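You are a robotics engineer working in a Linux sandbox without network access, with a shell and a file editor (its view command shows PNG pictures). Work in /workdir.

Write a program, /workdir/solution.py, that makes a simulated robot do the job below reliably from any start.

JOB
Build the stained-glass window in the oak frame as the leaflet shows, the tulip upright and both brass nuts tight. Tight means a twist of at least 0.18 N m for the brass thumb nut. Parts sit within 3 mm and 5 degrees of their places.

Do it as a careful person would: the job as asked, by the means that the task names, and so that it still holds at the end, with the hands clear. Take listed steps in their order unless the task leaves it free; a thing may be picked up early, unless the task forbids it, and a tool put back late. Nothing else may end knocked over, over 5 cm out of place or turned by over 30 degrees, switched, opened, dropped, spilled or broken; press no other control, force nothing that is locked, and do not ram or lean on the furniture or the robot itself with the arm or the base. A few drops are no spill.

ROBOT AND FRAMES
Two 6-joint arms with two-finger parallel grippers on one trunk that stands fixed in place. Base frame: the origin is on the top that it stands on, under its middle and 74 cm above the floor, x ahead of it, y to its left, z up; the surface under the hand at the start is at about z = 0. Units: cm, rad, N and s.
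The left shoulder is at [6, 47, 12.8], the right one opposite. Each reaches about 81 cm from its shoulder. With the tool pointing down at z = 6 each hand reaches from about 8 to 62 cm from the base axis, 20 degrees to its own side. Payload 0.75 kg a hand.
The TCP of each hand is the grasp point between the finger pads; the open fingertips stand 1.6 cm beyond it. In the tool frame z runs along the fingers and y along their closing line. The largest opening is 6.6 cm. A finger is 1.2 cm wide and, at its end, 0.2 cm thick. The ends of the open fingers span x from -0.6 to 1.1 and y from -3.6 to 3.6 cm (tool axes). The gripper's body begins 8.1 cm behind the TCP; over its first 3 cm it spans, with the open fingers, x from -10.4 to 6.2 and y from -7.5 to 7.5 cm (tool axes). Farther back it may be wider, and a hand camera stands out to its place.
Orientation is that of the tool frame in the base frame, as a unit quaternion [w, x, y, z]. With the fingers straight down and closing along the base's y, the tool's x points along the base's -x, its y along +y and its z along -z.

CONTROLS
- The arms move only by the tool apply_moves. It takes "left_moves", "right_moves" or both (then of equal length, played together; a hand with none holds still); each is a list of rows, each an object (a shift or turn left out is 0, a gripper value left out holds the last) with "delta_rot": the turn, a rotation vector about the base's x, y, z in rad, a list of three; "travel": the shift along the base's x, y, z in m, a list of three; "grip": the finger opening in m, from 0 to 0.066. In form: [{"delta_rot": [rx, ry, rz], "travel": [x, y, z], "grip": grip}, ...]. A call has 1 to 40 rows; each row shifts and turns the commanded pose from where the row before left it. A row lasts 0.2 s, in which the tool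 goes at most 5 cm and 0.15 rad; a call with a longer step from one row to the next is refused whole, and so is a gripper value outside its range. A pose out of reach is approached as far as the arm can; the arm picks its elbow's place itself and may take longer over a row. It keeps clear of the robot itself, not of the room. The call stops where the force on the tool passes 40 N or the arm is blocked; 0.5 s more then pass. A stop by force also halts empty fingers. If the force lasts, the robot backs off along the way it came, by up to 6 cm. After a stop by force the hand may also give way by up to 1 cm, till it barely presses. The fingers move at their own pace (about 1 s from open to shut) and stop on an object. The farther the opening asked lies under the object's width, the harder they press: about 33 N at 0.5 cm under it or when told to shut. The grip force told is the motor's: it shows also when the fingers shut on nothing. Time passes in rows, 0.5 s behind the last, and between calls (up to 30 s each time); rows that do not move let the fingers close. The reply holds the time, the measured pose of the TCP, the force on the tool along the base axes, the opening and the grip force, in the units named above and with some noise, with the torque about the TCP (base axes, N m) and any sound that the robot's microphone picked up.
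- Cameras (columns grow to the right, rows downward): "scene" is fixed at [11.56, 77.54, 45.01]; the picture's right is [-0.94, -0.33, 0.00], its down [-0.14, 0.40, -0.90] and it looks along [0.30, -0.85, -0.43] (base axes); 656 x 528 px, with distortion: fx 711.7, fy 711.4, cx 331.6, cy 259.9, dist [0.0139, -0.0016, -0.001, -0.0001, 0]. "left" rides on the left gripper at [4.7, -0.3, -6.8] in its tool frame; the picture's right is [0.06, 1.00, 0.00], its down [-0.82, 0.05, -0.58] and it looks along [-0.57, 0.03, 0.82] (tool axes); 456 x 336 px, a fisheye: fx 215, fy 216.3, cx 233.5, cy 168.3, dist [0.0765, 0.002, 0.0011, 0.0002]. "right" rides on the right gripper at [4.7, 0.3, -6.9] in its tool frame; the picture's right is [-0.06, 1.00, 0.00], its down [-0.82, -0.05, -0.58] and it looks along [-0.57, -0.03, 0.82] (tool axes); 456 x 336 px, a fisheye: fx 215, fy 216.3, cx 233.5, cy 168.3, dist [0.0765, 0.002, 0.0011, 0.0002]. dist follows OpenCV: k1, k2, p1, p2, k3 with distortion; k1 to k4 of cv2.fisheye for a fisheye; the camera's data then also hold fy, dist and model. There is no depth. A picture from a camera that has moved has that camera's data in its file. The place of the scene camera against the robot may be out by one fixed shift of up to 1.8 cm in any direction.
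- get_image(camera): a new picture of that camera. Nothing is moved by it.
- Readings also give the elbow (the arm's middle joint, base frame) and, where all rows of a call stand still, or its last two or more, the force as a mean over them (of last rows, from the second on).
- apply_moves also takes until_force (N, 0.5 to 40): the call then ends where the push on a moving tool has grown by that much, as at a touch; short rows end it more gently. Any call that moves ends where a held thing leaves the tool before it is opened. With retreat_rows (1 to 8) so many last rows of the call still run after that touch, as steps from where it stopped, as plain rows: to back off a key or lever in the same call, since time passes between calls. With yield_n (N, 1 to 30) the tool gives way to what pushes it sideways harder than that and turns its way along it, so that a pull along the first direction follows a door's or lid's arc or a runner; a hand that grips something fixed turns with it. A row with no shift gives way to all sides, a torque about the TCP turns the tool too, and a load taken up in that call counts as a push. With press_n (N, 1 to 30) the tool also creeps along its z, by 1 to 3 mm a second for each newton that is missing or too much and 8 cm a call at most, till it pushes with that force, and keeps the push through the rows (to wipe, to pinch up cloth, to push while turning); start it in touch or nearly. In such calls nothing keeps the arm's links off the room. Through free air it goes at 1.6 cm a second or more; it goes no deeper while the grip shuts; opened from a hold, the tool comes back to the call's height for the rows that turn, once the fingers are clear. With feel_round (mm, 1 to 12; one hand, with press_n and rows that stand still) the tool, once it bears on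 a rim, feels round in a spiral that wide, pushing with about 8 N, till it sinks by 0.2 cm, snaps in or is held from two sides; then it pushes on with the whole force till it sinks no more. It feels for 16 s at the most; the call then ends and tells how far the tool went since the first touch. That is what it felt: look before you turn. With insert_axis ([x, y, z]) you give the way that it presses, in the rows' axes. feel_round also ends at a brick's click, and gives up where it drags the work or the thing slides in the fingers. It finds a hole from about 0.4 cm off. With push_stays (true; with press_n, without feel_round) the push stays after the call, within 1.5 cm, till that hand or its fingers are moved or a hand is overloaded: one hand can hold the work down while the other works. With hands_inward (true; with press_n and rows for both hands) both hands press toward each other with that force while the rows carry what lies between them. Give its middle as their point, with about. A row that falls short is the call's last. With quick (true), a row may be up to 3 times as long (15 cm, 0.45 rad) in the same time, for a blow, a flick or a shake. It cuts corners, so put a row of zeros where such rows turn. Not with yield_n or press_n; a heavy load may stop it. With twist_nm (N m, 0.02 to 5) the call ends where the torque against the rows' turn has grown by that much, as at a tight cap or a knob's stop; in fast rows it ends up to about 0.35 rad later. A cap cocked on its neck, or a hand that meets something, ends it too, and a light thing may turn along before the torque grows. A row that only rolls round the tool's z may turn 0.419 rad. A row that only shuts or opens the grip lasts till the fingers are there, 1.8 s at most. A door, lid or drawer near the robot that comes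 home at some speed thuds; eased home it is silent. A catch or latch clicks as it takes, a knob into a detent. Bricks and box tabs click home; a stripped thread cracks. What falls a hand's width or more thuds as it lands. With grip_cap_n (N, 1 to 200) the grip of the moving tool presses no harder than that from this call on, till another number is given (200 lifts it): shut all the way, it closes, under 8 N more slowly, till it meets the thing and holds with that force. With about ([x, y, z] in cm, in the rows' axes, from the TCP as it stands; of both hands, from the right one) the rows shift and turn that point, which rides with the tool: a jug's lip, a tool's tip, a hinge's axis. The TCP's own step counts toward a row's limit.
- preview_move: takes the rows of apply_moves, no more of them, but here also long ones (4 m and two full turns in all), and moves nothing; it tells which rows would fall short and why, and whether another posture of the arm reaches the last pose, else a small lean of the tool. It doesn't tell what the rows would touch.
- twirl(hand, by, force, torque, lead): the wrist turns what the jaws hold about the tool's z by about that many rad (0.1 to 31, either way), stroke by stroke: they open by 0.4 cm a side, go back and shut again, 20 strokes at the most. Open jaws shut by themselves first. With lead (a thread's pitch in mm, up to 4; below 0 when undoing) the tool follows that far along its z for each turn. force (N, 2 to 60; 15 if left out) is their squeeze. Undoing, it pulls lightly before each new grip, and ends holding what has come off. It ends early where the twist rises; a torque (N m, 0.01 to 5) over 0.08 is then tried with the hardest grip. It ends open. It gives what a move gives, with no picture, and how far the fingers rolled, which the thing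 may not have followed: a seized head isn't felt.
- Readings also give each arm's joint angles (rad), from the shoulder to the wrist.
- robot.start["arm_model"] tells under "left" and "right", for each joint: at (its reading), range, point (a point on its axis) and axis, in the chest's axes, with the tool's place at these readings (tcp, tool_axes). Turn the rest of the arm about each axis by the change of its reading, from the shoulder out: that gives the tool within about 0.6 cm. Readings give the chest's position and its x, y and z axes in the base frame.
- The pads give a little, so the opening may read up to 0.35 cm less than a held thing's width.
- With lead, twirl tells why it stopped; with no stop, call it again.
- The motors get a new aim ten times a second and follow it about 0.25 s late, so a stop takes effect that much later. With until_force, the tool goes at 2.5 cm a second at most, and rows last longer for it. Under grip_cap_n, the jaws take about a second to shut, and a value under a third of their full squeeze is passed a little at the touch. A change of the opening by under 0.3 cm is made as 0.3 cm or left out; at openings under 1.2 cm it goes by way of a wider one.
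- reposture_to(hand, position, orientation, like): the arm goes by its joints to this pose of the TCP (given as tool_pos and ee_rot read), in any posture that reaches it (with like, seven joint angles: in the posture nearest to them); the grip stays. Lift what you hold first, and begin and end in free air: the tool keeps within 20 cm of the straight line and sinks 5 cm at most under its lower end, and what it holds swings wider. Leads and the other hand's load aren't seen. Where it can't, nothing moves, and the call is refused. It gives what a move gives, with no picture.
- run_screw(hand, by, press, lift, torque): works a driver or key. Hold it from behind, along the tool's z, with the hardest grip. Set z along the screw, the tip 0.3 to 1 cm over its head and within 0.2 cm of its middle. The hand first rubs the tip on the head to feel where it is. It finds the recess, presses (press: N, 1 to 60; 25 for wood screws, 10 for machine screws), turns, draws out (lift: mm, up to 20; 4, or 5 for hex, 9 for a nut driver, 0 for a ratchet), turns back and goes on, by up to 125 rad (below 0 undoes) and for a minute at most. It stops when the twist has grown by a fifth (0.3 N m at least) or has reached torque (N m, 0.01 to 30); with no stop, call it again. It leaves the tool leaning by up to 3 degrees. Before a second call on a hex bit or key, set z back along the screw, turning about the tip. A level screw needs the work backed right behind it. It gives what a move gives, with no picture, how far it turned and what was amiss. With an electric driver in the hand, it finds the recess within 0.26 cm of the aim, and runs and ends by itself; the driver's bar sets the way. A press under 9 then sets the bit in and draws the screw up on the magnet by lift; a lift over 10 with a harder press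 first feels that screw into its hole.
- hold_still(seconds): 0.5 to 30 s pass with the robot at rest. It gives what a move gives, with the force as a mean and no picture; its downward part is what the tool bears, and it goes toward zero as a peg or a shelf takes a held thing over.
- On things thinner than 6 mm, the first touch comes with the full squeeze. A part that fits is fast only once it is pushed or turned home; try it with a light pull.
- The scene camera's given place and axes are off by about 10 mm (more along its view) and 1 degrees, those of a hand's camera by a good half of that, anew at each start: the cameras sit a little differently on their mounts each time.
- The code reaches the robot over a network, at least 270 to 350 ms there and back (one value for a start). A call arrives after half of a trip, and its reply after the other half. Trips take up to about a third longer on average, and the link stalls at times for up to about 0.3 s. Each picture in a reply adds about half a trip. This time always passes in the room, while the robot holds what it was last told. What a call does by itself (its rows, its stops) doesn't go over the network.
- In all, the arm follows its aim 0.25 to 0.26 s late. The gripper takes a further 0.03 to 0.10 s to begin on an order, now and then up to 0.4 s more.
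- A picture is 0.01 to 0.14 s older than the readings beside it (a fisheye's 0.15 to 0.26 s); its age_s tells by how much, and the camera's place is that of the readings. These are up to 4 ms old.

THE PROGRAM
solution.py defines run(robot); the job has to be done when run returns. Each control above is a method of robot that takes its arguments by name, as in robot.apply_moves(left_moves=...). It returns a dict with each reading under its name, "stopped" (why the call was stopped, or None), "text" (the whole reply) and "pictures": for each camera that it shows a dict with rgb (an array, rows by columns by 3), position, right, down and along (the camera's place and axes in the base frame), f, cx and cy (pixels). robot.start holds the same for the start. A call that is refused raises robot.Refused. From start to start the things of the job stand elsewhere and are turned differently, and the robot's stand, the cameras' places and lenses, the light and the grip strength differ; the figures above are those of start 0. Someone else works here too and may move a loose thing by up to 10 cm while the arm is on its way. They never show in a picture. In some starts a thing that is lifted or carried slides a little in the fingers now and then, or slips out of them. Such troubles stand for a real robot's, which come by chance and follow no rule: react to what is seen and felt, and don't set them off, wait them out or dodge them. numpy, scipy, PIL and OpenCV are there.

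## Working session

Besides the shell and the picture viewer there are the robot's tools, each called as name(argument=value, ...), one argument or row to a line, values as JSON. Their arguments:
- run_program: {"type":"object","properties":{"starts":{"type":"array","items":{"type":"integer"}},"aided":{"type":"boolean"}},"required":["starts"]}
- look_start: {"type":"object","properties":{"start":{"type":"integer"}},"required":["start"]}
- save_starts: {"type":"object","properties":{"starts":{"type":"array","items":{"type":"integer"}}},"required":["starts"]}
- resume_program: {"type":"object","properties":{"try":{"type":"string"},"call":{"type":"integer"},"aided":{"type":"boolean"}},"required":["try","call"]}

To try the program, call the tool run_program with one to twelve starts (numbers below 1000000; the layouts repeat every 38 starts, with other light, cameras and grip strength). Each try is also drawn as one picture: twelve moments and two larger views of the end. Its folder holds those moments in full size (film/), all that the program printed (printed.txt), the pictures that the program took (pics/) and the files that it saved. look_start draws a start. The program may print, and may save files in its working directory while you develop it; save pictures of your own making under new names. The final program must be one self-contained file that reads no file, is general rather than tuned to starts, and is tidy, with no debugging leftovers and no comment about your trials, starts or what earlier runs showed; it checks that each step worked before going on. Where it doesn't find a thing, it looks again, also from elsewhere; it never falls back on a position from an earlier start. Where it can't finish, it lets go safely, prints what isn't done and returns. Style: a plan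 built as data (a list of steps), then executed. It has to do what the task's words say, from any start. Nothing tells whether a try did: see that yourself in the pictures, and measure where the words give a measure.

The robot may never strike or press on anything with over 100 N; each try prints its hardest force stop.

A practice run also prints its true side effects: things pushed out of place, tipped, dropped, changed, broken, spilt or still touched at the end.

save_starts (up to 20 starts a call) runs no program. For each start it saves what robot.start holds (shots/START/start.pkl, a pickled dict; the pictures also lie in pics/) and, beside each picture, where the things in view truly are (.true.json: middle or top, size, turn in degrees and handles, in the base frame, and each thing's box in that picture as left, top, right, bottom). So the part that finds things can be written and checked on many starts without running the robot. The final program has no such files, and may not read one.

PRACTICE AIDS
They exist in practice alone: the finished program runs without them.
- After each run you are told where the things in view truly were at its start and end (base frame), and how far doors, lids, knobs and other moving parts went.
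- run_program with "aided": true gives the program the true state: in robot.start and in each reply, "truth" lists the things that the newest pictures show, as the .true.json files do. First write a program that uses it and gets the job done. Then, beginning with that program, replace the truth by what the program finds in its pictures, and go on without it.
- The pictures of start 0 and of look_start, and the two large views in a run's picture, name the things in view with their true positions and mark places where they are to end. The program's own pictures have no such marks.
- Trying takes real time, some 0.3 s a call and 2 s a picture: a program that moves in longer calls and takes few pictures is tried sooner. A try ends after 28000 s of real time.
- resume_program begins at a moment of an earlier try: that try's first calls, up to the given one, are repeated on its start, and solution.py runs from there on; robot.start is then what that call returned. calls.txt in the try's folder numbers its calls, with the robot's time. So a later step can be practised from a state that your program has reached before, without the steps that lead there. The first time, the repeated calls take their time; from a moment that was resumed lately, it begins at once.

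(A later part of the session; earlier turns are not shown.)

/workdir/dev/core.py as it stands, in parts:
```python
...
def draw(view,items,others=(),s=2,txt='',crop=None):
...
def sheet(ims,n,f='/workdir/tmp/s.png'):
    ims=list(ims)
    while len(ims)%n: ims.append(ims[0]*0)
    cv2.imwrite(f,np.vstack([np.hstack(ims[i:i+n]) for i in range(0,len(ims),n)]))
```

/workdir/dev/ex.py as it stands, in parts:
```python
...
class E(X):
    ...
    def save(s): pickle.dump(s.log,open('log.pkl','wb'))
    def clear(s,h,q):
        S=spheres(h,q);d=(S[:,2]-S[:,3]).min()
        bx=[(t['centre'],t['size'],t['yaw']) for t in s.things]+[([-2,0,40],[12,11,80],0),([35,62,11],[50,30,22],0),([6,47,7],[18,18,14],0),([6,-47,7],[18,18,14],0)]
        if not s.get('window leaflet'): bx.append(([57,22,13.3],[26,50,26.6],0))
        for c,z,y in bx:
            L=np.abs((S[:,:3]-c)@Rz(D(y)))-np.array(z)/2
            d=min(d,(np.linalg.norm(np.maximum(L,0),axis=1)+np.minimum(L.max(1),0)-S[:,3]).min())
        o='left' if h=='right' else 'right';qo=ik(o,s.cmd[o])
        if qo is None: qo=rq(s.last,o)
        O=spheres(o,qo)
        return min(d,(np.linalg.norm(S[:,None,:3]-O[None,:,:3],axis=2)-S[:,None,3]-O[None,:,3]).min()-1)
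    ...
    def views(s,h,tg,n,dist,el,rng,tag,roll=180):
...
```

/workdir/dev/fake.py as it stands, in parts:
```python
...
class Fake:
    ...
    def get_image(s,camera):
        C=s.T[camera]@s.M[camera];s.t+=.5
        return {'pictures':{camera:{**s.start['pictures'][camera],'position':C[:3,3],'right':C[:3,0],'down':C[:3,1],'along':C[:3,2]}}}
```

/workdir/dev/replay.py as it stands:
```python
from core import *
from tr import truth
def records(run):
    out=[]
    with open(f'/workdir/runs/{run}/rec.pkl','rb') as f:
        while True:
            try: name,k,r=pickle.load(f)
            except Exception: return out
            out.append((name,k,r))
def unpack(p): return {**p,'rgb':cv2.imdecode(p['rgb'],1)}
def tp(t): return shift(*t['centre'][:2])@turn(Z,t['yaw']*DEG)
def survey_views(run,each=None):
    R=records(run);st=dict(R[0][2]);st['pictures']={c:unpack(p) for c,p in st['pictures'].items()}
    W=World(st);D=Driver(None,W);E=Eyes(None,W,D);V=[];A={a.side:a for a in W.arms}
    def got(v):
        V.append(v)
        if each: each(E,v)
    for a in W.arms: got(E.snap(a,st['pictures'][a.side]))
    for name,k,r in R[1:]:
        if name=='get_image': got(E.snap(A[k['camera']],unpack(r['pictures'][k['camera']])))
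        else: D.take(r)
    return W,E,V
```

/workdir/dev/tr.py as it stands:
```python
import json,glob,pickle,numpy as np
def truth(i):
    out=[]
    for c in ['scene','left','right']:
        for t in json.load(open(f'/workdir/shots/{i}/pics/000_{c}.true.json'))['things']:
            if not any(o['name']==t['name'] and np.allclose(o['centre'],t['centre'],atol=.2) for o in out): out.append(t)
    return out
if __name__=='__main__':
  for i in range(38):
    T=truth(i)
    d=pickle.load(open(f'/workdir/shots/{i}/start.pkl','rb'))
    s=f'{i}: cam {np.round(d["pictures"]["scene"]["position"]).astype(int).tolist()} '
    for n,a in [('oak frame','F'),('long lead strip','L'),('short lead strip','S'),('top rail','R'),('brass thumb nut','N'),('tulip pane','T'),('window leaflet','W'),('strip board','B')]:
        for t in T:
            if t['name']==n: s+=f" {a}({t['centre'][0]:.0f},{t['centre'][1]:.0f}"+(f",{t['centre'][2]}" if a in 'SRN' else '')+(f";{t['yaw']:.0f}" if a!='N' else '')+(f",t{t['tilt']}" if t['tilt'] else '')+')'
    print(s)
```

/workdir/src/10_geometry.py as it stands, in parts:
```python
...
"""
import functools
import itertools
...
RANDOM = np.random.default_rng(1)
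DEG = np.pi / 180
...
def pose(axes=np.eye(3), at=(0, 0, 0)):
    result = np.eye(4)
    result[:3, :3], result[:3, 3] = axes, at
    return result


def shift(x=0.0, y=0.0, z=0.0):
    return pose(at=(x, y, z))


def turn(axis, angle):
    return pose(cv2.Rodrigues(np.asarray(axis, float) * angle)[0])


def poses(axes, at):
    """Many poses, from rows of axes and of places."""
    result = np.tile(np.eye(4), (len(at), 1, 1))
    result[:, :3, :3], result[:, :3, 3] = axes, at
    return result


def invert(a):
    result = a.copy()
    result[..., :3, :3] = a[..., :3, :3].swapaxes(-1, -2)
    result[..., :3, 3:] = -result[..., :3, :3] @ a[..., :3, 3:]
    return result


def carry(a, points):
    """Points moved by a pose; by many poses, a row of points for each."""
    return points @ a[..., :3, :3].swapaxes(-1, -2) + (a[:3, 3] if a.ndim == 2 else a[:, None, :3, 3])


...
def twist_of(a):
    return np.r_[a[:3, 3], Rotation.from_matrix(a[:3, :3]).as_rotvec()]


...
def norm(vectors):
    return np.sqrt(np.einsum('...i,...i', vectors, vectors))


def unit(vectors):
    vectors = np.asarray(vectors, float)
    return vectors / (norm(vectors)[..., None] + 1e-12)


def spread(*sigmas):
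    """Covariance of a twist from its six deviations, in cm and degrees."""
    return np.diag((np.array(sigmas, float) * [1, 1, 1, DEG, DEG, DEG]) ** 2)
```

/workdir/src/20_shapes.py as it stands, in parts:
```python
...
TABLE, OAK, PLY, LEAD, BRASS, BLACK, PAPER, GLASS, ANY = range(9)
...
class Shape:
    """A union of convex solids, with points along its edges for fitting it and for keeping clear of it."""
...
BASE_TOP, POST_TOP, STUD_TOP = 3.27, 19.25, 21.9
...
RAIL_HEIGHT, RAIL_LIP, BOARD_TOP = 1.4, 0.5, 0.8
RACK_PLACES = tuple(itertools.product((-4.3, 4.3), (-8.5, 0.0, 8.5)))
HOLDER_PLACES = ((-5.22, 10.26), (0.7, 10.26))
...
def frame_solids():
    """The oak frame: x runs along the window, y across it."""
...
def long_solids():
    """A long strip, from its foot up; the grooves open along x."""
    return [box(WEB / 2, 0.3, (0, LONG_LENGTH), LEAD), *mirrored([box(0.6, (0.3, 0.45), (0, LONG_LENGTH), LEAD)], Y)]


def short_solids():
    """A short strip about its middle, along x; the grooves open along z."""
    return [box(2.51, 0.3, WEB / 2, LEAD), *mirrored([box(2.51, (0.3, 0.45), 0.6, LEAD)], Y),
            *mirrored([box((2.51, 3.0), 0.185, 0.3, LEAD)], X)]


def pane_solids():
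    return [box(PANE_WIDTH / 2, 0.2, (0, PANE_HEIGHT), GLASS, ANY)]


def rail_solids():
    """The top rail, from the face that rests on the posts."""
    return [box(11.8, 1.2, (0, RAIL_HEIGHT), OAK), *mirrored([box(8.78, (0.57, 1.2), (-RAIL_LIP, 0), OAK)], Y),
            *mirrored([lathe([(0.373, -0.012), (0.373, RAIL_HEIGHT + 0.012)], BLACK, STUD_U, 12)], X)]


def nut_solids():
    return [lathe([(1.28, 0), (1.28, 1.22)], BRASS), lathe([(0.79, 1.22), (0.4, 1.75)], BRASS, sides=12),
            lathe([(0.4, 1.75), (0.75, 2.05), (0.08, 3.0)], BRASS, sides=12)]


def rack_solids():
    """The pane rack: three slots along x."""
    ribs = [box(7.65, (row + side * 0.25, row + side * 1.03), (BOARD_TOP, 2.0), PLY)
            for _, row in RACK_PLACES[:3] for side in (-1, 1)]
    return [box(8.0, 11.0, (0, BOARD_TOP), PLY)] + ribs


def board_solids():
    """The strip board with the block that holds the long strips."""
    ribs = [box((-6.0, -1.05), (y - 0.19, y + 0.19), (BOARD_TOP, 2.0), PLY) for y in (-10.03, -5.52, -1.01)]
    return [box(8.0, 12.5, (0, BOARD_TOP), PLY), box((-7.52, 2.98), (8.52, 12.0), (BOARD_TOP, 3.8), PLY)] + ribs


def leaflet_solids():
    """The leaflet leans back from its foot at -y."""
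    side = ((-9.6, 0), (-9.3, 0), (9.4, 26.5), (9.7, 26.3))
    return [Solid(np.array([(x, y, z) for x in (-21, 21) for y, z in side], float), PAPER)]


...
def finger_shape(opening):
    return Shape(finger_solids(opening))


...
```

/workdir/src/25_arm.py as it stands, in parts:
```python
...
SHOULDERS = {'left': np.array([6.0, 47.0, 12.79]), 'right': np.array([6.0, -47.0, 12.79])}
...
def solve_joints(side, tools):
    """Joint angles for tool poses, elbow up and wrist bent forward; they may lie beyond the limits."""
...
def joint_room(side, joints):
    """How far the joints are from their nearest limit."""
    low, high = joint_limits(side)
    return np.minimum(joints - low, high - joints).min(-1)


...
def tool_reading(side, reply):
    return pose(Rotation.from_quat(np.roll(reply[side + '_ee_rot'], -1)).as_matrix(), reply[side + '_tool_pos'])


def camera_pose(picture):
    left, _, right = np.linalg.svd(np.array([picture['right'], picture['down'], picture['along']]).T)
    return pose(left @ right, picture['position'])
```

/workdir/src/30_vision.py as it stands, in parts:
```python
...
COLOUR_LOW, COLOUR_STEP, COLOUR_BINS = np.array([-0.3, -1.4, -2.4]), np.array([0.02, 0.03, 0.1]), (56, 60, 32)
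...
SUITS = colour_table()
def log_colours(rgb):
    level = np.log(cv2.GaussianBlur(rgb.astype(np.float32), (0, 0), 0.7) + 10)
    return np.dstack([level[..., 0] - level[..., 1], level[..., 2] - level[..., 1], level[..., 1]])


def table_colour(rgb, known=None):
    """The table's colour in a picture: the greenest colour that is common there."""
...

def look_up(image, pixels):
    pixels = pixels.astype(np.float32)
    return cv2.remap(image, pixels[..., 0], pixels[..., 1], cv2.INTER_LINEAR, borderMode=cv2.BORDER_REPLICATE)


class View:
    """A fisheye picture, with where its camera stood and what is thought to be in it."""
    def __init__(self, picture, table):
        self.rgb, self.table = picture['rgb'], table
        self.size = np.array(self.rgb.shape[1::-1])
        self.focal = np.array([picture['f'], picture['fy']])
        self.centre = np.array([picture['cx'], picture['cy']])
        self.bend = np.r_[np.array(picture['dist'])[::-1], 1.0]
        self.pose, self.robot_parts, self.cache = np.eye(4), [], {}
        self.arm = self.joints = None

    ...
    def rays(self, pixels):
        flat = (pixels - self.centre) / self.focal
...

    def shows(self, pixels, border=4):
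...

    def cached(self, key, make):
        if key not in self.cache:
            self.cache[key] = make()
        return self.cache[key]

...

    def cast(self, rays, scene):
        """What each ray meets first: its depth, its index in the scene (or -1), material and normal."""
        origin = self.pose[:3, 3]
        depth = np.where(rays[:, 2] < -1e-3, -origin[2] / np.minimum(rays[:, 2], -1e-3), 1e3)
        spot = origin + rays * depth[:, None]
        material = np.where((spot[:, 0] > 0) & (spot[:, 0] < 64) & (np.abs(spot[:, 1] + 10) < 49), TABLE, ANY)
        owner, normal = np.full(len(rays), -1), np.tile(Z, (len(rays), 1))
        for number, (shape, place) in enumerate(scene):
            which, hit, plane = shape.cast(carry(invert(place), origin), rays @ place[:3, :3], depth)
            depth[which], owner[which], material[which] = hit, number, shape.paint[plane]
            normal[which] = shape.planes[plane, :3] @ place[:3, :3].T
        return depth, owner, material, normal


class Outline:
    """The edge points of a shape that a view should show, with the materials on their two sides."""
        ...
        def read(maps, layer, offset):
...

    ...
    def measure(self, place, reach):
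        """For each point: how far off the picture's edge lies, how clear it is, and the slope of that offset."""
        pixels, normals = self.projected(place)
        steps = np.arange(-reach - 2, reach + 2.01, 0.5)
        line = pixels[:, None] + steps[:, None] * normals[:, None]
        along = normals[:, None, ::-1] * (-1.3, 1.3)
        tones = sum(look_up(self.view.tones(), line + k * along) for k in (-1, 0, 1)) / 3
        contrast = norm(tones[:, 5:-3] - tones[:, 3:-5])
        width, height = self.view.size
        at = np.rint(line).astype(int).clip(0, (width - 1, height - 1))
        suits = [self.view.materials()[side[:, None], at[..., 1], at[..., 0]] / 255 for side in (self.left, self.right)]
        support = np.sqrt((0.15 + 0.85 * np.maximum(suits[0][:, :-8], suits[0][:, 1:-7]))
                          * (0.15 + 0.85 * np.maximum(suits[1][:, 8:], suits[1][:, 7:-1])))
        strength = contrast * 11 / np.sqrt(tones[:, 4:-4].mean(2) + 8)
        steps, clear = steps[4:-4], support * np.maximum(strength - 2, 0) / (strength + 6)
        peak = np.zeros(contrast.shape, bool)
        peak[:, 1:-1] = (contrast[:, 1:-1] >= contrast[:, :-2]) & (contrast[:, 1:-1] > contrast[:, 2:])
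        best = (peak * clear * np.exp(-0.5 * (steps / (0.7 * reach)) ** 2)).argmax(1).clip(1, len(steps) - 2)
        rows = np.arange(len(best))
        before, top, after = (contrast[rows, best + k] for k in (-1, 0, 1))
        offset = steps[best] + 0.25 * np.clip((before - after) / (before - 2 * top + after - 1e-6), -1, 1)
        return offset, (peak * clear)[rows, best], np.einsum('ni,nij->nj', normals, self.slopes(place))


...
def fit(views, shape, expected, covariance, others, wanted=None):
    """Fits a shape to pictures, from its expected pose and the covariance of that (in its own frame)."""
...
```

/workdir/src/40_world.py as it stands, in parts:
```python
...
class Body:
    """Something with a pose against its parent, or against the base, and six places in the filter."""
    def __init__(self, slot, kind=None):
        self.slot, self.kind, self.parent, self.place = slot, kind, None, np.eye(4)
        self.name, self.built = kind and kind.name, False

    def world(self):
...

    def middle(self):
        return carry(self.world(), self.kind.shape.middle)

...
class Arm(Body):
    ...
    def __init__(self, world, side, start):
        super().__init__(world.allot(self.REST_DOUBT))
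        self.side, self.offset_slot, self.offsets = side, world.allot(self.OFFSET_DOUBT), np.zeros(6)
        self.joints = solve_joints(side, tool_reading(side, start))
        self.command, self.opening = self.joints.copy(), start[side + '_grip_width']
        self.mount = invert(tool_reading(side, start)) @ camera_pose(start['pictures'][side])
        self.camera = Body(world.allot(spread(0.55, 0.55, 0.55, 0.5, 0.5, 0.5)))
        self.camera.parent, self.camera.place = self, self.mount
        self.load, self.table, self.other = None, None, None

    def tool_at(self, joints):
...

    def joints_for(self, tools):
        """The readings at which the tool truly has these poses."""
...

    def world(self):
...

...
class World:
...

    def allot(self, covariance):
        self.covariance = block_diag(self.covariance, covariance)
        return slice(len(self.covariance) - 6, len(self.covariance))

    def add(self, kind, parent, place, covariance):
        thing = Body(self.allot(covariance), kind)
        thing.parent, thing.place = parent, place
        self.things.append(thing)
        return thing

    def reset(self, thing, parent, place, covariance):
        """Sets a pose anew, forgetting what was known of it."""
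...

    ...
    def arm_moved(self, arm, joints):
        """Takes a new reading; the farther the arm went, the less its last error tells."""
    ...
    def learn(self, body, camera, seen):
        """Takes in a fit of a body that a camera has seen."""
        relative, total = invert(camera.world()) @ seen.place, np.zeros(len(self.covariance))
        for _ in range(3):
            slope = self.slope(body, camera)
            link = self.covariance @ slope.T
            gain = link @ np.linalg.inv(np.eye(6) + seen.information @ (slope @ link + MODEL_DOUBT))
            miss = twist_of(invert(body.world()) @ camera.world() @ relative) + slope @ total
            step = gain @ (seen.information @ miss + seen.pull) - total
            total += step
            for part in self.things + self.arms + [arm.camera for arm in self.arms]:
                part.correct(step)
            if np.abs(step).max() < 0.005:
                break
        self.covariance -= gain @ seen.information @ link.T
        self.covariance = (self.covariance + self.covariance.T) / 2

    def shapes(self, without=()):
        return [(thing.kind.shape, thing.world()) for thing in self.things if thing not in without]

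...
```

View /workdir/tmp/s.png

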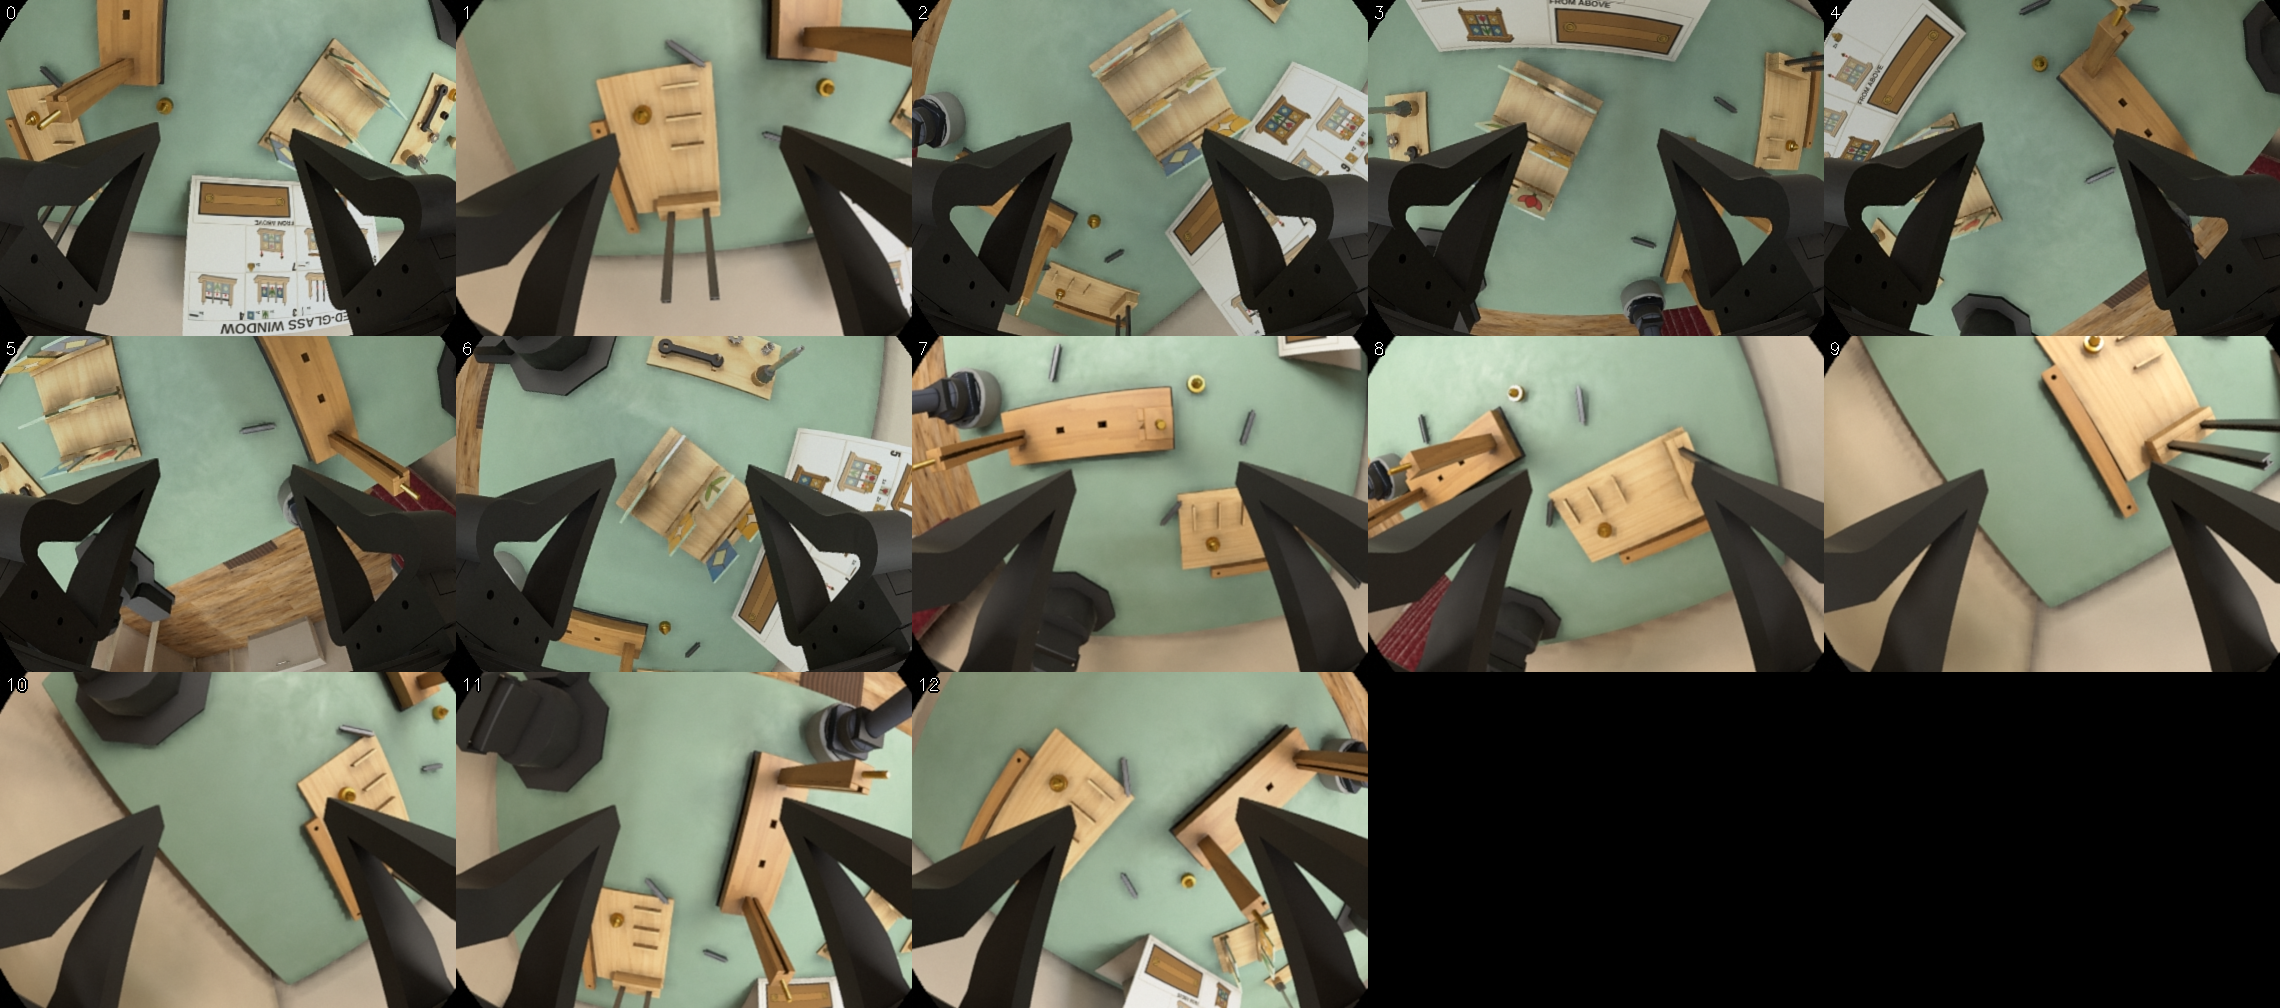

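```bash
cd /workdir/dev; cat > t.py <<'EOF'
from replay import *
for run in ['010_start39','010_start63']:
    R=records(run);T={h:tool_reading(h,R[0][2]) for h in SHOULDERS}
    for name,k,r in R[1:]:
        if name!='apply_moves': continue
        h='left' if 'left_moves' in k else 'right';Q=[]
        for row in k[h+'_moves']:
            if row: T[h]=pose(turn(np.array(row['delta_rot']),1.)[:3,:3]@T[h][:3,:3],T[h][:3,3]+np.array(row['travel'])*100);Q.append(solve_joints(h,T[h]))
        rd=tool_reading(h,r);q=solve_joints(h,rd)
        print(h[0],len(Q),'read-cmd',np.round((q-Q[-1])*1e3).astype(int),'dir',np.sign(Q[-1]-Q[-3]).astype(int),'cart',rd[:3,3]-T[h][:3,3],np.round(twist_of(rd@invert(T[h]))[3:]*1e3).astype(int),q)
EOF
python3 t.py
```

```text
l 12 read-cmd [  8  28 -34 -21  25  -6] dir [ 1 -1  1  1  1  1] cart [ 0.19 -0.36 -0.08] [ 1 28 12] [-0.83  0.19  1.21  0.03  1.94  0.28]
l 23 read-cmd [  0  25 -50  -1  64   2] dir [-1  1  1  1 -1  1] cart [-0.1   0.15  0.26] [28 27 10] [-0.86  0.18  1.22  0.19  1.49  2.31]
l 10 read-cmd [ -4  19 -31  15  51  -8] dir [-1  1 -1 -1 -1  1] cart [-0.02  0.29 -0.11] [38  4 13] [-1.21  0.26  1.11  0.15  1.42  2.84]
l 6 read-cmd [ -7  43 -44  13  51  -4] dir [ 1 -1 -1 -1  1 -1] cart [ 0.03 -0.19 -0.62] [51  6 -3] [-1.19  0.26  1.08 -0.05  1.73  2.58]
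l 32 read-cmd [ 11  17 -25 -19  22  12] dir [ 1 -1  1  1  1 -1] cart [ 0.08 -0.18  0.13] [-5 28  3] [-0.77 -0.04  1.52  0.22  1.94  0.69]
l 13 read-cmd [ 17  10 -22 -21  17  21] dir [ 1 -1  1 -1 -1 -1] cart [ 0.11 -0.02  0.42] [-13   7  -9] [-0.18 -0.53  1.81 -0.03  1.57  0.11]
r 12 read-cmd [  6   8 -12 -18  16   5] dir [ 1  1 -1  1 -1  1] cart [ 0.03 -0.1  -0.07] [-21  -5   0] [0.9  0.2  1.17 0.17 1.65 2.04]
r 16 read-cmd [  8  11 -19 -23  28  13] dir [ 1  1  1 -1 -1  1] cart [-0.09 -0.11 -0.05] [-27   7  -5] [0.59 0.26 1.12 0.1  1.47 2.49]
r 23 read-cmd [  9   3 -18 -21  21  18] dir [-1  1  1  1  1 -1] cart [-0.06 -0.06  0.37] [-17   8  -5] [ 0.02 -0.11  1.67  0.14  1.36  2.56]
r 28 read-cmd [ -9   7 -18   7  11  -2] dir [-1 -1  1 -1 -1 -1] cart [ 0.21 -0.1   0.38] [ 8 -1 -5] [-0.14 -0.32  1.86  0.15  1.85  0.39]
r 32 read-cmd [-6 -8  1  0  1  5] dir [ 1  1 -1  1  1  1] cart [ 0.09 -0.19  0.19] [  3  -3 -11] [ 1.09 -0.14  1.64  0.25  1.87  0.88]
r 18 read-cmd [-5 -4  0 11  5 -1] dir [-1  1 -1  1  1 -1] cart [-0.14 -0.08  0.17] [ 8  8 -3] [ 0.77  0.07  1.38  0.01  1.91 -0.11]
l 12 read-cmd [  5  16  -8 -14  12  -1] dir [ 1 -1 -1  1  1  1] cart [ 0.01 -0.12 -0.36] [ 6 24  4] [-0.84  0.18  1.22  0.03  1.94  0.29]
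l 23 read-cmd [  4  22 -43  -4  51   4] dir [-1  1  1  1 -1  1] cart [0.03 0.13 0.21] [19 23  9] [-0.86  0.19  1.21  0.19  1.49  2.3 ]
l 10 read-cmd [ -3  27 -43   9  54  -2] dir [-1  1 -1 -1 -1  1] cart [ 0.05  0.09 -0.11] [37  7 10] [-1.22  0.27  1.1   0.16  1.43  2.83]
l 14 read-cmd [ -4  28 -55   6  51  -5] dir [-1  1  1 -1  1 -1] cart [ 0.01 -0.13  0.39] [25  3 -1] [-1.2   0.26  1.08 -0.05  1.73  2.57]
l 30 read-cmd [  5   3 -27 -16  23  13] dir [ 1  1  1  1  1 -1] cart [-0.12 -0.14  0.62] [-13  15  -3] [-0.77 -0.04  1.51  0.23  1.95  0.69]
l 13 read-cmd [ 19  11 -19 -21  16  22] dir [ 1 -1  1 -1 -1 -1] cart [0.12 0.03 0.31] [-12   9  -9] [-0.17 -0.53  1.81 -0.03  1.57  0.12]
r 12 read-cmd [  7   4 -11 -23  17   7] dir [ 1  1 -1  1 -1  1] cart [ 0.04 -0.19  0.05] [-22 -11  -2] [0.91 0.2  1.17 0.16 1.65 2.05]
r 17 read-cmd [ 10  19 -42 -23  29  13] dir [-1  1  1  1 -1 -1] cart [0.05 0.09 0.22] [-22  -5  -6] [0.56 0.47 0.74 0.12 1.77 2.55]
r 21 read-cmd [-1 -8 -2  8 -4  2] dir [-1  1  1 -1  1 -1] cart [0.01 0.1  0.37] [  7 -13  -2] [0.02 0.41 0.96 0.12 2.   0.53]
r 8 read-cmd [  2   5 -15   3  11   6] dir [-1 -1  1  1 -1 -1] cart [0.12 0.08 0.32] [ 2  2 -2] [-0.13 -0.33  1.88  0.14  1.84  0.4 ]
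r 36 read-cmd [-6 -6 -1  1  4  2] dir [ 1  1 -1  1  1  1] cart [ 0.09 -0.19  0.21] [ 3 -1 -7] [ 1.09 -0.15  1.64  0.24  1.88  0.88]
r 7 read-cmd [-5 -7  7 13  4  3] dir [-1  1 -1 -1  1 -1] cart [-0.25 -0.14  0.09] [ 6 11 -6] [0.69 0.11 1.33 0.1  1.95 0.37]
```

```bash
cd /workdir; python3 - <<'EOF'
s=open('src/30_vision.py').read()
i=s.index("    def cached(self");j=s.index("    def cast(self, rays")
s=s[:i]+'''    @functools.lru_cache(3)
    def colours(self):
        return log_colours(self.rgb) - self.table.astype(np.float32)

    @functools.lru_cache(4)
    def tones(self):
        return cv2.GaussianBlur(self.rgb.astype(np.float32), (0, 0), 0.5)

    @functools.lru_cache(18)
    def materials(self, blur):
        """For each material a map of how well the pixels suit it."""
        if blur:
            return np.array([cv2.GaussianBlur(layer, (0, 0), blur) for layer in self.materials(0)])
        bins = np.rint((self.colours() - COLOUR_LOW) / COLOUR_STEP).astype(int)
        return SUITS[:, np.ravel_multi_index(tuple(bins.transpose(2, 0, 1)), COLOUR_BINS, mode='clip')]

    @functools.lru_cache(18)
    def edges(self, blur):
        """For eight directions a map of the edges that run across them."""
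        if blur:
            return np.array([cv2.convertScaleAbs(cv2.GaussianBlur(layer, (0, 0), blur), alpha=1 + 0.25 * blur)
                             for layer in self.edges(0)])
        xx, xy, yy = gradients(cv2.GaussianBlur(22 * np.sqrt(self.tones() + 8), (0, 0), 0.7))
        angles = np.arange(8, dtype=np.float32)[:, None, None] * np.float32(np.pi / 8)
        cos, sin = np.cos(angles), np.sin(angles)
        across = np.sqrt(np.abs(cos * cos * xx + 2 * cos * sin * xy + sin * sin * yy))
        clear = np.maximum(across - 1.5 * np.roll(across, 4, 0) - 1, 0)
        return (255 * clear / (clear + 6)).astype(np.uint8)

'''+s[j:]
s=s.replace("self.view.materials()[","self.view.materials(0)[")
s=s.replace("self.pose, self.robot_parts, self.cache = np.eye(4), [], {}\n        self.arm = self.joints = None","self.pose, self.robot_parts = np.eye(4), []\n        self.arm = self.joints = self.opening = self.other = None")
s=s.replace("def look_up(image, pixels):",'''def gradients(image):
    """The products of a colour image's slopes along its columns and rows."""
    dx, dy = (cv2.Sobel(image, cv2.CV_32F, *order, scale=1 / 8) for order in ((1, 0), (0, 1)))
    return [np.einsum('ijk,ijk->ij', a, b) for a, b in ((dx, dx), (dx, dy), (dy, dy))]


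def look_up(image, pixels):''')
open('src/30_vision.py','w').write(s)
s=open('src/40_world.py').read()
s=s.replace('''    def shapes(self, without=()):''','''    def save(self):
        return self.covariance.copy(), [(part, dict(vars(part))) for part in self.parts()]

    def restore(self, state):
        self.covariance = state[0].copy()
        for part, values in state[1]:
            vars(part).update(values)

    def shapes(self, without=()):''')
s=s.replace("for part in self.things + self.arms + [arm.camera for arm in self.arms]:","for part in self.parts():")
s=s.replace('''    def allot(self''','''    def parts(self):
        return self.things + self.arms + [arm.camera for arm in self.arms]

    def allot(self''')
s=s.replace('''    def add(self, kind, parent, place, covariance):
        thing = Body(self.allot(covariance), kind)
        thing.parent, thing.place = parent, place
        self.things.append(thing)
        return thing
''','''    def add(self, kind, parent=None, place=np.eye(4), covariance=np.zeros((6, 6))):
        thing = Body(self.allot(covariance), kind)
        thing.parent, thing.place = parent, place
        self.things.append(thing)
        return thing
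''')
s=s.replace("        self.name, self.built = kind and kind.name, False\n","        self.name, self.found, self.built = kind and kind.name, False, False\n")
s=s.replace("""        thing.parent, thing.place = parent, place
        self.covariance[thing.slot]""","""        thing.parent, thing.place, thing.found = parent, place, True
        self.covariance[thing.slot]""")
s=s.replace("for thing in self.things if thing not in without]","for thing in self.things if thing.known() and thing not in without]")
s=s.replace('''    def middle(self):''','''    def known(self):
        return self.parent.known() if self.parent else self.found

    def middle(self):''')
s=s.replace("self.load, self.table, self.other = None, None, None","self.load, self.table, self.other, self.found = None, None, None, True")
open('src/40_world.py','w').write(s)
EOF
cat > src/35_kinds.py <<'EOF'


# ---------------------------------------------------------------- the things of the job

# A thing rests in one of a few ways. Each gives its pose against the middle of its footprint, the
# footprint's length, width and height, and how far the pose may be off that.
Rest = namedtuple('Rest', 'place footprint doubt')
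Kind = namedtuple('Kind', 'name shape material rests')
FLAT = spread(0.9, 0.9, 0.01, 0.03, 0.03, 3.5)
HALF_TURN = turn(Z, np.pi)

FRAME = Kind('oak frame', Shape(frame_solids()), OAK, [Rest(np.eye(4), (26.0, 8.6, BASE_TOP), FLAT)])
RACK = Kind('pane rack', Shape(rack_solids()), PLY, [Rest(np.eye(4), (16.0, 22.0, BOARD_TOP), FLAT)])
BOARD = Kind('strip board', Shape(board_solids()), PLY,
             [Rest(place, (16.0, 25.0, BOARD_TOP), FLAT) for place in (np.eye(4), HALF_TURN)])
LEAFLET = Kind('leaflet', Shape(leaflet_solids(), 0.4), PAPER,
               [Rest(place @ shift(y=3.8), (42.0, 11.0, 8.0), spread(1.5, 2.0, 0.01, 0.03, 0.03, 4.0))
                for place in (np.eye(4), HALF_TURN)])
RAIL = Kind('top rail', Shape(rail_solids()), OAK,
            [Rest(shift(z=RAIL_LIP), (23.6, 2.4, 1.6), spread(0.6, 0.4, 0.4, 10, 2.5, 2.5))])
NUT = Kind('brass nut', Shape(nut_solids()), BRASS, [Rest(np.eye(4), (2.3, 2.3, 1.2), spread(0.4, 0.4, 0.2, 3, 3, 0.1))])
SHORT = Kind('short strip', Shape(short_solids()), LEAD,
             [Rest(shift(z=0.6), (5.6, 1.1, 0.8), spread(0.4, 0.3, 0.25, 5, 8, 5)),
              Rest(shift(z=0.45) @ turn(X, np.pi / 2), (5.6, 1.1, 0.8), spread(0.4, 0.25, 0.3, 5, 5, 8))])
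LONG = Kind('long strip', Shape(long_solids()), LEAD, [])
PANE = Kind('pane', Shape(pane_solids()), GLASS, [])
EOF
cat > src/55_eyes.py <<'EOF'


# ---------------------------------------------------------------- looking

class Ground:
    """The table from above, put together from several views, at some height over whatever things rest on."""

    CORNER, SIZE = np.array([-8.0, -76.0]), np.array([78.0, 126.0])

    def __init__(self, views, scene, height, material, cell):
        self.cell = cell
        grid = self.CORNER + cell * np.indices((self.SIZE / cell).astype(int)[::-1])[::-1].transpose(1, 2, 0)
        points = np.dstack([grid, support_height(scene, grid.reshape(-1, 2)).reshape(grid.shape[:2]) + height])
        total, self.weight = np.zeros((*grid.shape[:2], 4), np.float32), np.full(grid.shape[:2], 1e-6, np.float32)
        for view in views:
            pixels, sight = view.pixels(points), norm(points - view.pose[:3, 3])
            coarse = 4.0 * np.indices(view.size[::-1] // 4)[::-1].reshape(2, -1).T
            depth = view.cast(view.rays(coarse), view.robot_parts + scene)[0].reshape(view.size[::-1] // 4)
            free = look_up(cv2.erode(depth.astype(np.float32), np.ones((3, 3))), pixels / 4) > sight - 4
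            weight = (view.shows(pixels) & free) * (view.pose[2, 3] / sight) ** 2 * (30 / sight) ** 3
            total += weight[..., None] * look_up(np.dstack([view.colours(), view.materials(0)[material]]), pixels)
            self.weight += weight
        total /= self.weight[..., None]
        self.seen, self.points = self.weight > 0.01, points
        self.suits = np.where(self.seen, total[..., 3] / 255, 0.3).astype(np.float32)
        slopes = gradients(cv2.GaussianBlur(total[..., :3] * np.float32((3, 2, 1)), (0, 0), 0.8))
        inside = cv2.erode(self.seen.astype(np.uint8), np.ones((5, 5)))
        self.edges = [inside * part / (slopes[0] + slopes[2] + 0.05 ** 2) for part in slopes]

    def matches(self, length, width, count, wanted=None):
        """The poses at which a rectangle of the material suits it best, with their marks."""
        rim = min(0.6 + 0.15 * width, 2.0)
        reach = int((np.hypot(length, width) / 2 + 2 * rim) / self.cell)
        y, x = self.cell * (np.indices((2 * reach + 1,) * 2) - reach)
        angles = np.arange(0, np.pi, np.clip(0.7 * width / length, 3 * DEG, 6 * DEG if length > 3 else 45 * DEG))
        best, heading = np.full(self.suits.shape, -1, np.float32), np.zeros(self.suits.shape)
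        for angle in angles:
            cos, sin = np.cos(angle), np.sin(angle)
            u, v = np.abs(cos * x + sin * y) - length / 2, np.abs(cos * y - sin * x) - width / 2
            out = np.maximum(u, v)
            inside, ring, band = out < 0, (out > 0.3 * rim) & (out < 1.3 * rim), np.exp(-(out / (0.35 * rim)) ** 2)
            nx, ny = np.where(u > v, cos, -sin), np.where(u > v, sin, cos)
            kernels = [inside / inside.sum() - 0.6 * ring / ring.sum()]
            kernels += [0.8 * band / band.sum() * part for part in (nx * nx - 0.3, 2 * nx * ny, ny * ny - 0.3)]
            marks = sum(cv2.filter2D(layer, -1, kernel.astype(np.float32))
                        for layer, kernel in zip([self.suits] + self.edges, kernels))
            heading[marks > best] = angle
            best = np.maximum(best, marks)
        if wanted:
            best[~wanted(self.points)] = -1
        for _ in range(count):
            at = np.unravel_index(best.argmax(), best.shape)
            yield best[at], shift(*self.points[at][:2]) @ turn(Z, heading[at])
            best[norm(self.points[..., :2] - self.points[at][:2]) < 1.0 + 0.25 * length] = -1


def support_height(scene, spots):
    """The height of the table, or of the board or base on it, under these spots."""
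    height = np.zeros(len(spots))
    for shape, place in scene:
        for kind in (FRAME, RACK, BOARD):
            if shape is kind.shape:
                length, width, top = kind.rests[0].footprint
                local = carry(invert(place), np.c_[spots, height])[:, :2]
                height[(np.abs(local) < (length / 2, width / 2)).all(1)] = top
    return height


class Eyes:
    """Takes pictures and brings what they show into the filter."""

    def __init__(self, robot, world, driver):
        self.robot, self.world, self.driver = robot, world, driver

    def snap(self, arm, picture=None):
        picture = picture or self.robot.get_image(camera=arm.side)['pictures'][arm.side]
        self.world.arm_moved(arm, solve_joints(arm.side, camera_pose(picture) @ invert(arm.mount)))
        arm.table = table_colour(picture['rgb'], arm.table)
        view = View(picture, arm.table)
        view.arm, view.joints, view.opening, view.other = arm, arm.joints, arm.opening, arm.other.shapes()
        return self.aim(view)

    def aim(self, view):
        """Gives a view the pose that is now thought right for it."""
        tool = view.arm.tool_at(view.joints)
        view.pose = tool @ view.arm.camera.place
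        view.robot_parts = [(finger_shape(round(view.opening, 1)), tool)] + view.other + self.world.room[-3:]
        return view

    @contextlib.contextmanager
    def back_at(self, view):
        """Lets the filter go back to the posture in which a view was taken."""
        now = view.arm.joints
        self.world.arm_moved(view.arm, view.joints)
        yield self.aim(view)
        self.world.arm_moved(view.arm, now)

    def measure_fingers(self, view):
        """Learns from the fingers' outline how the camera sits on its mount."""
        arm = view.arm
        with self.back_at(view):
            view.robot_parts = []
            seen = fit([view], finger_shape(round(view.opening, 2)), arm.world(), self.world.doubt(arm, arm.camera), [],
                       lambda points: points[:, 2] > -2.3)
            if seen.quality > 0.6:
                self.world.learn(arm, arm.camera, seen._replace(information=seen.information / 3, pull=seen.pull / 3))
        return seen

    def measure(self, view, thing, enough=0.45):
        """Fits a thing to a view, and learns from that if it suits."""
        with self.back_at(view):
            seen = fit([view], thing.kind.shape, thing.world(), self.world.doubt(thing, view.arm.camera),
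                       self.world.shapes([thing]))
            if seen.quality > enough and seen.amount > 6:
                self.world.learn(thing, view.arm.camera, seen)
        return seen

    def best_views(self, views, thing, count):
        """The views that show most of a thing."""
        others = self.world.shapes([thing])
        amounts = [Outline(self.aim(view), thing.kind.shape, thing.world(), others).weight.sum() for view in views]
        return [views[i] for i in np.argsort(amounts)[::-1][:count] if amounts[i] > 6]

    def try_out(self, thing, place, covariance, views):
        """Supposes a thing to be about there. Gives how well the views bear that out, and the filter after them."""
        before = self.world.save()
        self.world.reset(thing, None, place, covariance)
        fits = []
        for view in self.best_views(views, thing, 3):
            fits.append(self.measure(view, thing, 0.3))
            if fits[0].quality < 0.3:
                break
        after = self.world.save()
        self.world.restore(before)
        return sum(seen.quality * seen.amount for seen in fits) / (sum(seen.amount for seen in fits) + 10), after

    def find(self, things, views, wanted=None, enough=0.42):
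        """Looks for things of one kind in the views, and tells whether all were found."""
        kind = things[0].kind
        for thing in things:
            thing.found = False
        scene, trials = self.world.shapes(), []
        for footprint in dict.fromkeys(rest.footprint for rest in kind.rests):
            length, width, height = footprint
            ground = Ground(list(map(self.aim, views)), scene, height, kind.material, 0.25 if width < 5 else 0.5)
            for mark, place in ground.matches(length, width, len(things) + 3, wanted):
                place[2, 3] = support_height(scene, place[None, :2, 3])[0]
                trials.append((mark, [(place @ rest.place, rest.doubt) for rest in kind.rests if rest.footprint == footprint]))
        trials.sort(key=lambda trial: -trial[0])
        self.log = []
        for thing in things:
            best = enough, None, None
            for number, (mark, guesses) in enumerate(trials):
                if mark < 0.25 or best[0] > 0.58:
                    break
                for place, doubt in guesses:
                    quality, state = self.try_out(thing, place, doubt, views)
                    self.log.append((mark, quality, place[:3, 3]))
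                    best = max(best, (quality, state, number), key=lambda entry: entry[0])
            if best[1] is None:
                return False
            self.world.restore(best[1])
            del trials[best[2]]
        return True

    def stances(self, arm, target, distance, rise, count=1500):
        """Random readings at which the camera shows a point above its fingers, and where it then stands."""
        heading, rise = RANDOM.uniform(0, 2 * np.pi, count), RANDOM.uniform(*rise, count) * DEG
        back = np.c_[np.cos(heading) * np.cos(rise), np.sin(heading) * np.cos(rise), np.sin(rise)]
        right = unit(np.cross(-back, Z))
        angles = np.c_[RANDOM.uniform(-np.pi, np.pi, count), RANDOM.uniform(-24, -14, count) * DEG]
        axes = np.stack([right, np.cross(-back, right), -back], -1) @ Rotation.from_euler('ZX', angles).as_matrix()
        places = target + back * RANDOM.uniform(*distance, (count, 1))
        joints = arm.joints_for(poses(axes, places) @ invert(arm.camera.place))
        usable = joint_room(arm.side, joints) > 0.05
        return joints[usable], places[usable]
EOF
sed -i 's/^import functools/import contextlib\nimport functools/' src/10_geometry.py
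cd dev; cat > d1.py <<'EOF'
from replay import *
import resource
NAMES={'brass nut':'brass thumb nut','short strip':'short lead strip','leaflet':'window leaflet','long strip':'long lead strip'}
def err(t,T):
    c=[x for x in T if x['name']==NAMES.get(t.name,t.name) or t.name=='pane' and x['name'].endswith(' pane')]
    if not c: return t.middle()
    m=t.middle();x=min(c,key=lambda x:norm(m-x['centre']));P=t.world();y=np.arctan2(P[1,0],P[0,0])/DEG
    return f"{m-x['centre']} y{(y-x['yaw']+90)%180-90:.0f} tilt {np.arccos(min(1,abs(P[2,2])))/DEG:.0f}/{x['tilt']}"
for run in sys.argv[1:]:
    t0=time.process_time();run='010_start'+run;T=truth(int(run.split('start')[1])%38);W,E,V=survey_views(run);print(run)
    for v in V[:4]+V[7:9]: print('%.2f'%E.measure_fingers(v).quality,end=' ')
    for kind,n in((FRAME,1),(RACK,1),(BOARD,1),(LEAFLET,1),(RAIL,1),(NUT,2),(SHORT,3)):
        ts=[W.add(kind) for i in range(n)];t1=time.process_time()
        if kind is RACK: [W.add(PANE,ts[0],shift(x,y,BOARD_TOP),spread(.05,.03,.01,.3,.05,.3)) for x,y in RACK_PLACES]
        if kind is BOARD: [W.add(LONG,ts[0],shift(x,y,BOARD_TOP),spread(.03,.03,.01,.2,.2,1)) for x,y in HOLDER_PLACES]
        ok=E.find(ts,V)
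        if ok and kind in(FRAME,RACK,BOARD):
            for v in E.best_views(V,ts[0],9)[3:]: E.measure(v,ts[0])
        print(kind.name,ok,'%.1fs'%(time.process_time()-t1),' '.join('%.2f/%.2f'%l[:2] for l in E.log),*[err(t,T) for t in ts if t.found],sep=' | ')
    print('cpu %.0f'%(time.process_time()-t0),resource.getrusage(0).ru_maxrss//1000,'MB')
    sheet([draw(E.aim(v),W.shapes(),s=1,txt=str(i)) for i,v in enumerate(V)][1:],4)
EOF
python3 d1.py 59 39
```

```text
010_start59
0.76 0.85 0.78 0.79 0.86 0.79 oak frame | True | 2.2s | 1.14/0.73 | [ 0.15  0.21 -0.05] y-0 tilt 0/0
pane rack | True | 1.5s | 1.27/0.79 | [36.09 23.85  1.  ]
strip board | True | 2.0s | 1.24/0.48 1.24/0.77 | [ 0.16  0.17 -0.  ] y-0 tilt 0/0
leaflet | True | 2.5s | 0.68/0.07 0.68/0.56 0.64/0.17 0.64/0.14 0.61/0.25 0.61/0.09 0.58/0.36 0.58/0.23 | [61.2  20.67 13.25]
top rail | True | 3.1s | 1.25/0.69 | [ 0.28  0.12 -0.04] y1 tilt 5/0
brass nut | True | 1.6s | 1.14/0.69 1.02/0.75 | [0.18 0.18 0.14] y-7 tilt 3/0 | [0.1  0.15 0.13] y-15 tilt 1/0
short strip | True | 3.1s | 1.19/0.66 1.19/0.65 1.19/0.62 1.19/0.63 1.16/0.62 1.16/0.50 | [0.11 0.1  0.08] y-0 tilt 5/0 | [ 0.09  0.09 -0.05] y1 tilt 80/0 | [ 0.14  0.1  -0.42] y-4 tilt 2/14
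cpu 17 222 MB
010_start39
0.84 0.72 0.84 0.73 0.86 0.81 oak frame | True | 2.0s | 1.33/0.77 | [ 0.01 -0.54 -0.05] y-1 tilt 0/0
pane rack | True | 2.1s | 1.23/0.47 1.20/0.78 | [24.94 27.97  1.  ]
strip board | True | 2.1s | 1.37/0.56 1.37/0.84 | [-0.44 -0.62 -0.  ] y-1 tilt 0/0
leaflet | True | 2.3s | 0.74/0.13 0.74/0.28 0.67/0.23 0.67/0.60 | [56.76 17.6  13.25]
top rail | True | 3.2s | 1.19/0.82 | [-0.62 -0.75 -0.89] y-1 tilt 5/4
brass nut | True | 1.6s | 1.25/0.70 1.24/0.69 | [-0.27 -0.15  0.25] y-54 tilt 2/0 | [-0.51 -0.77  0.09] y-51 tilt 0/0
short strip | True | 3.3s | 1.19/0.63 1.19/0.59 1.17/0.62 1.17/0.66 1.16/0.66 1.16/0.54 | [-0.22 -0.36  0.06] y-1 tilt 3/0 | [-0.26 -0.71 -0.19] y-2 tilt 89/0 | [-0.03 -0.24 -0.01] y-2 tilt 3/0
cpu 17 226 MB
```

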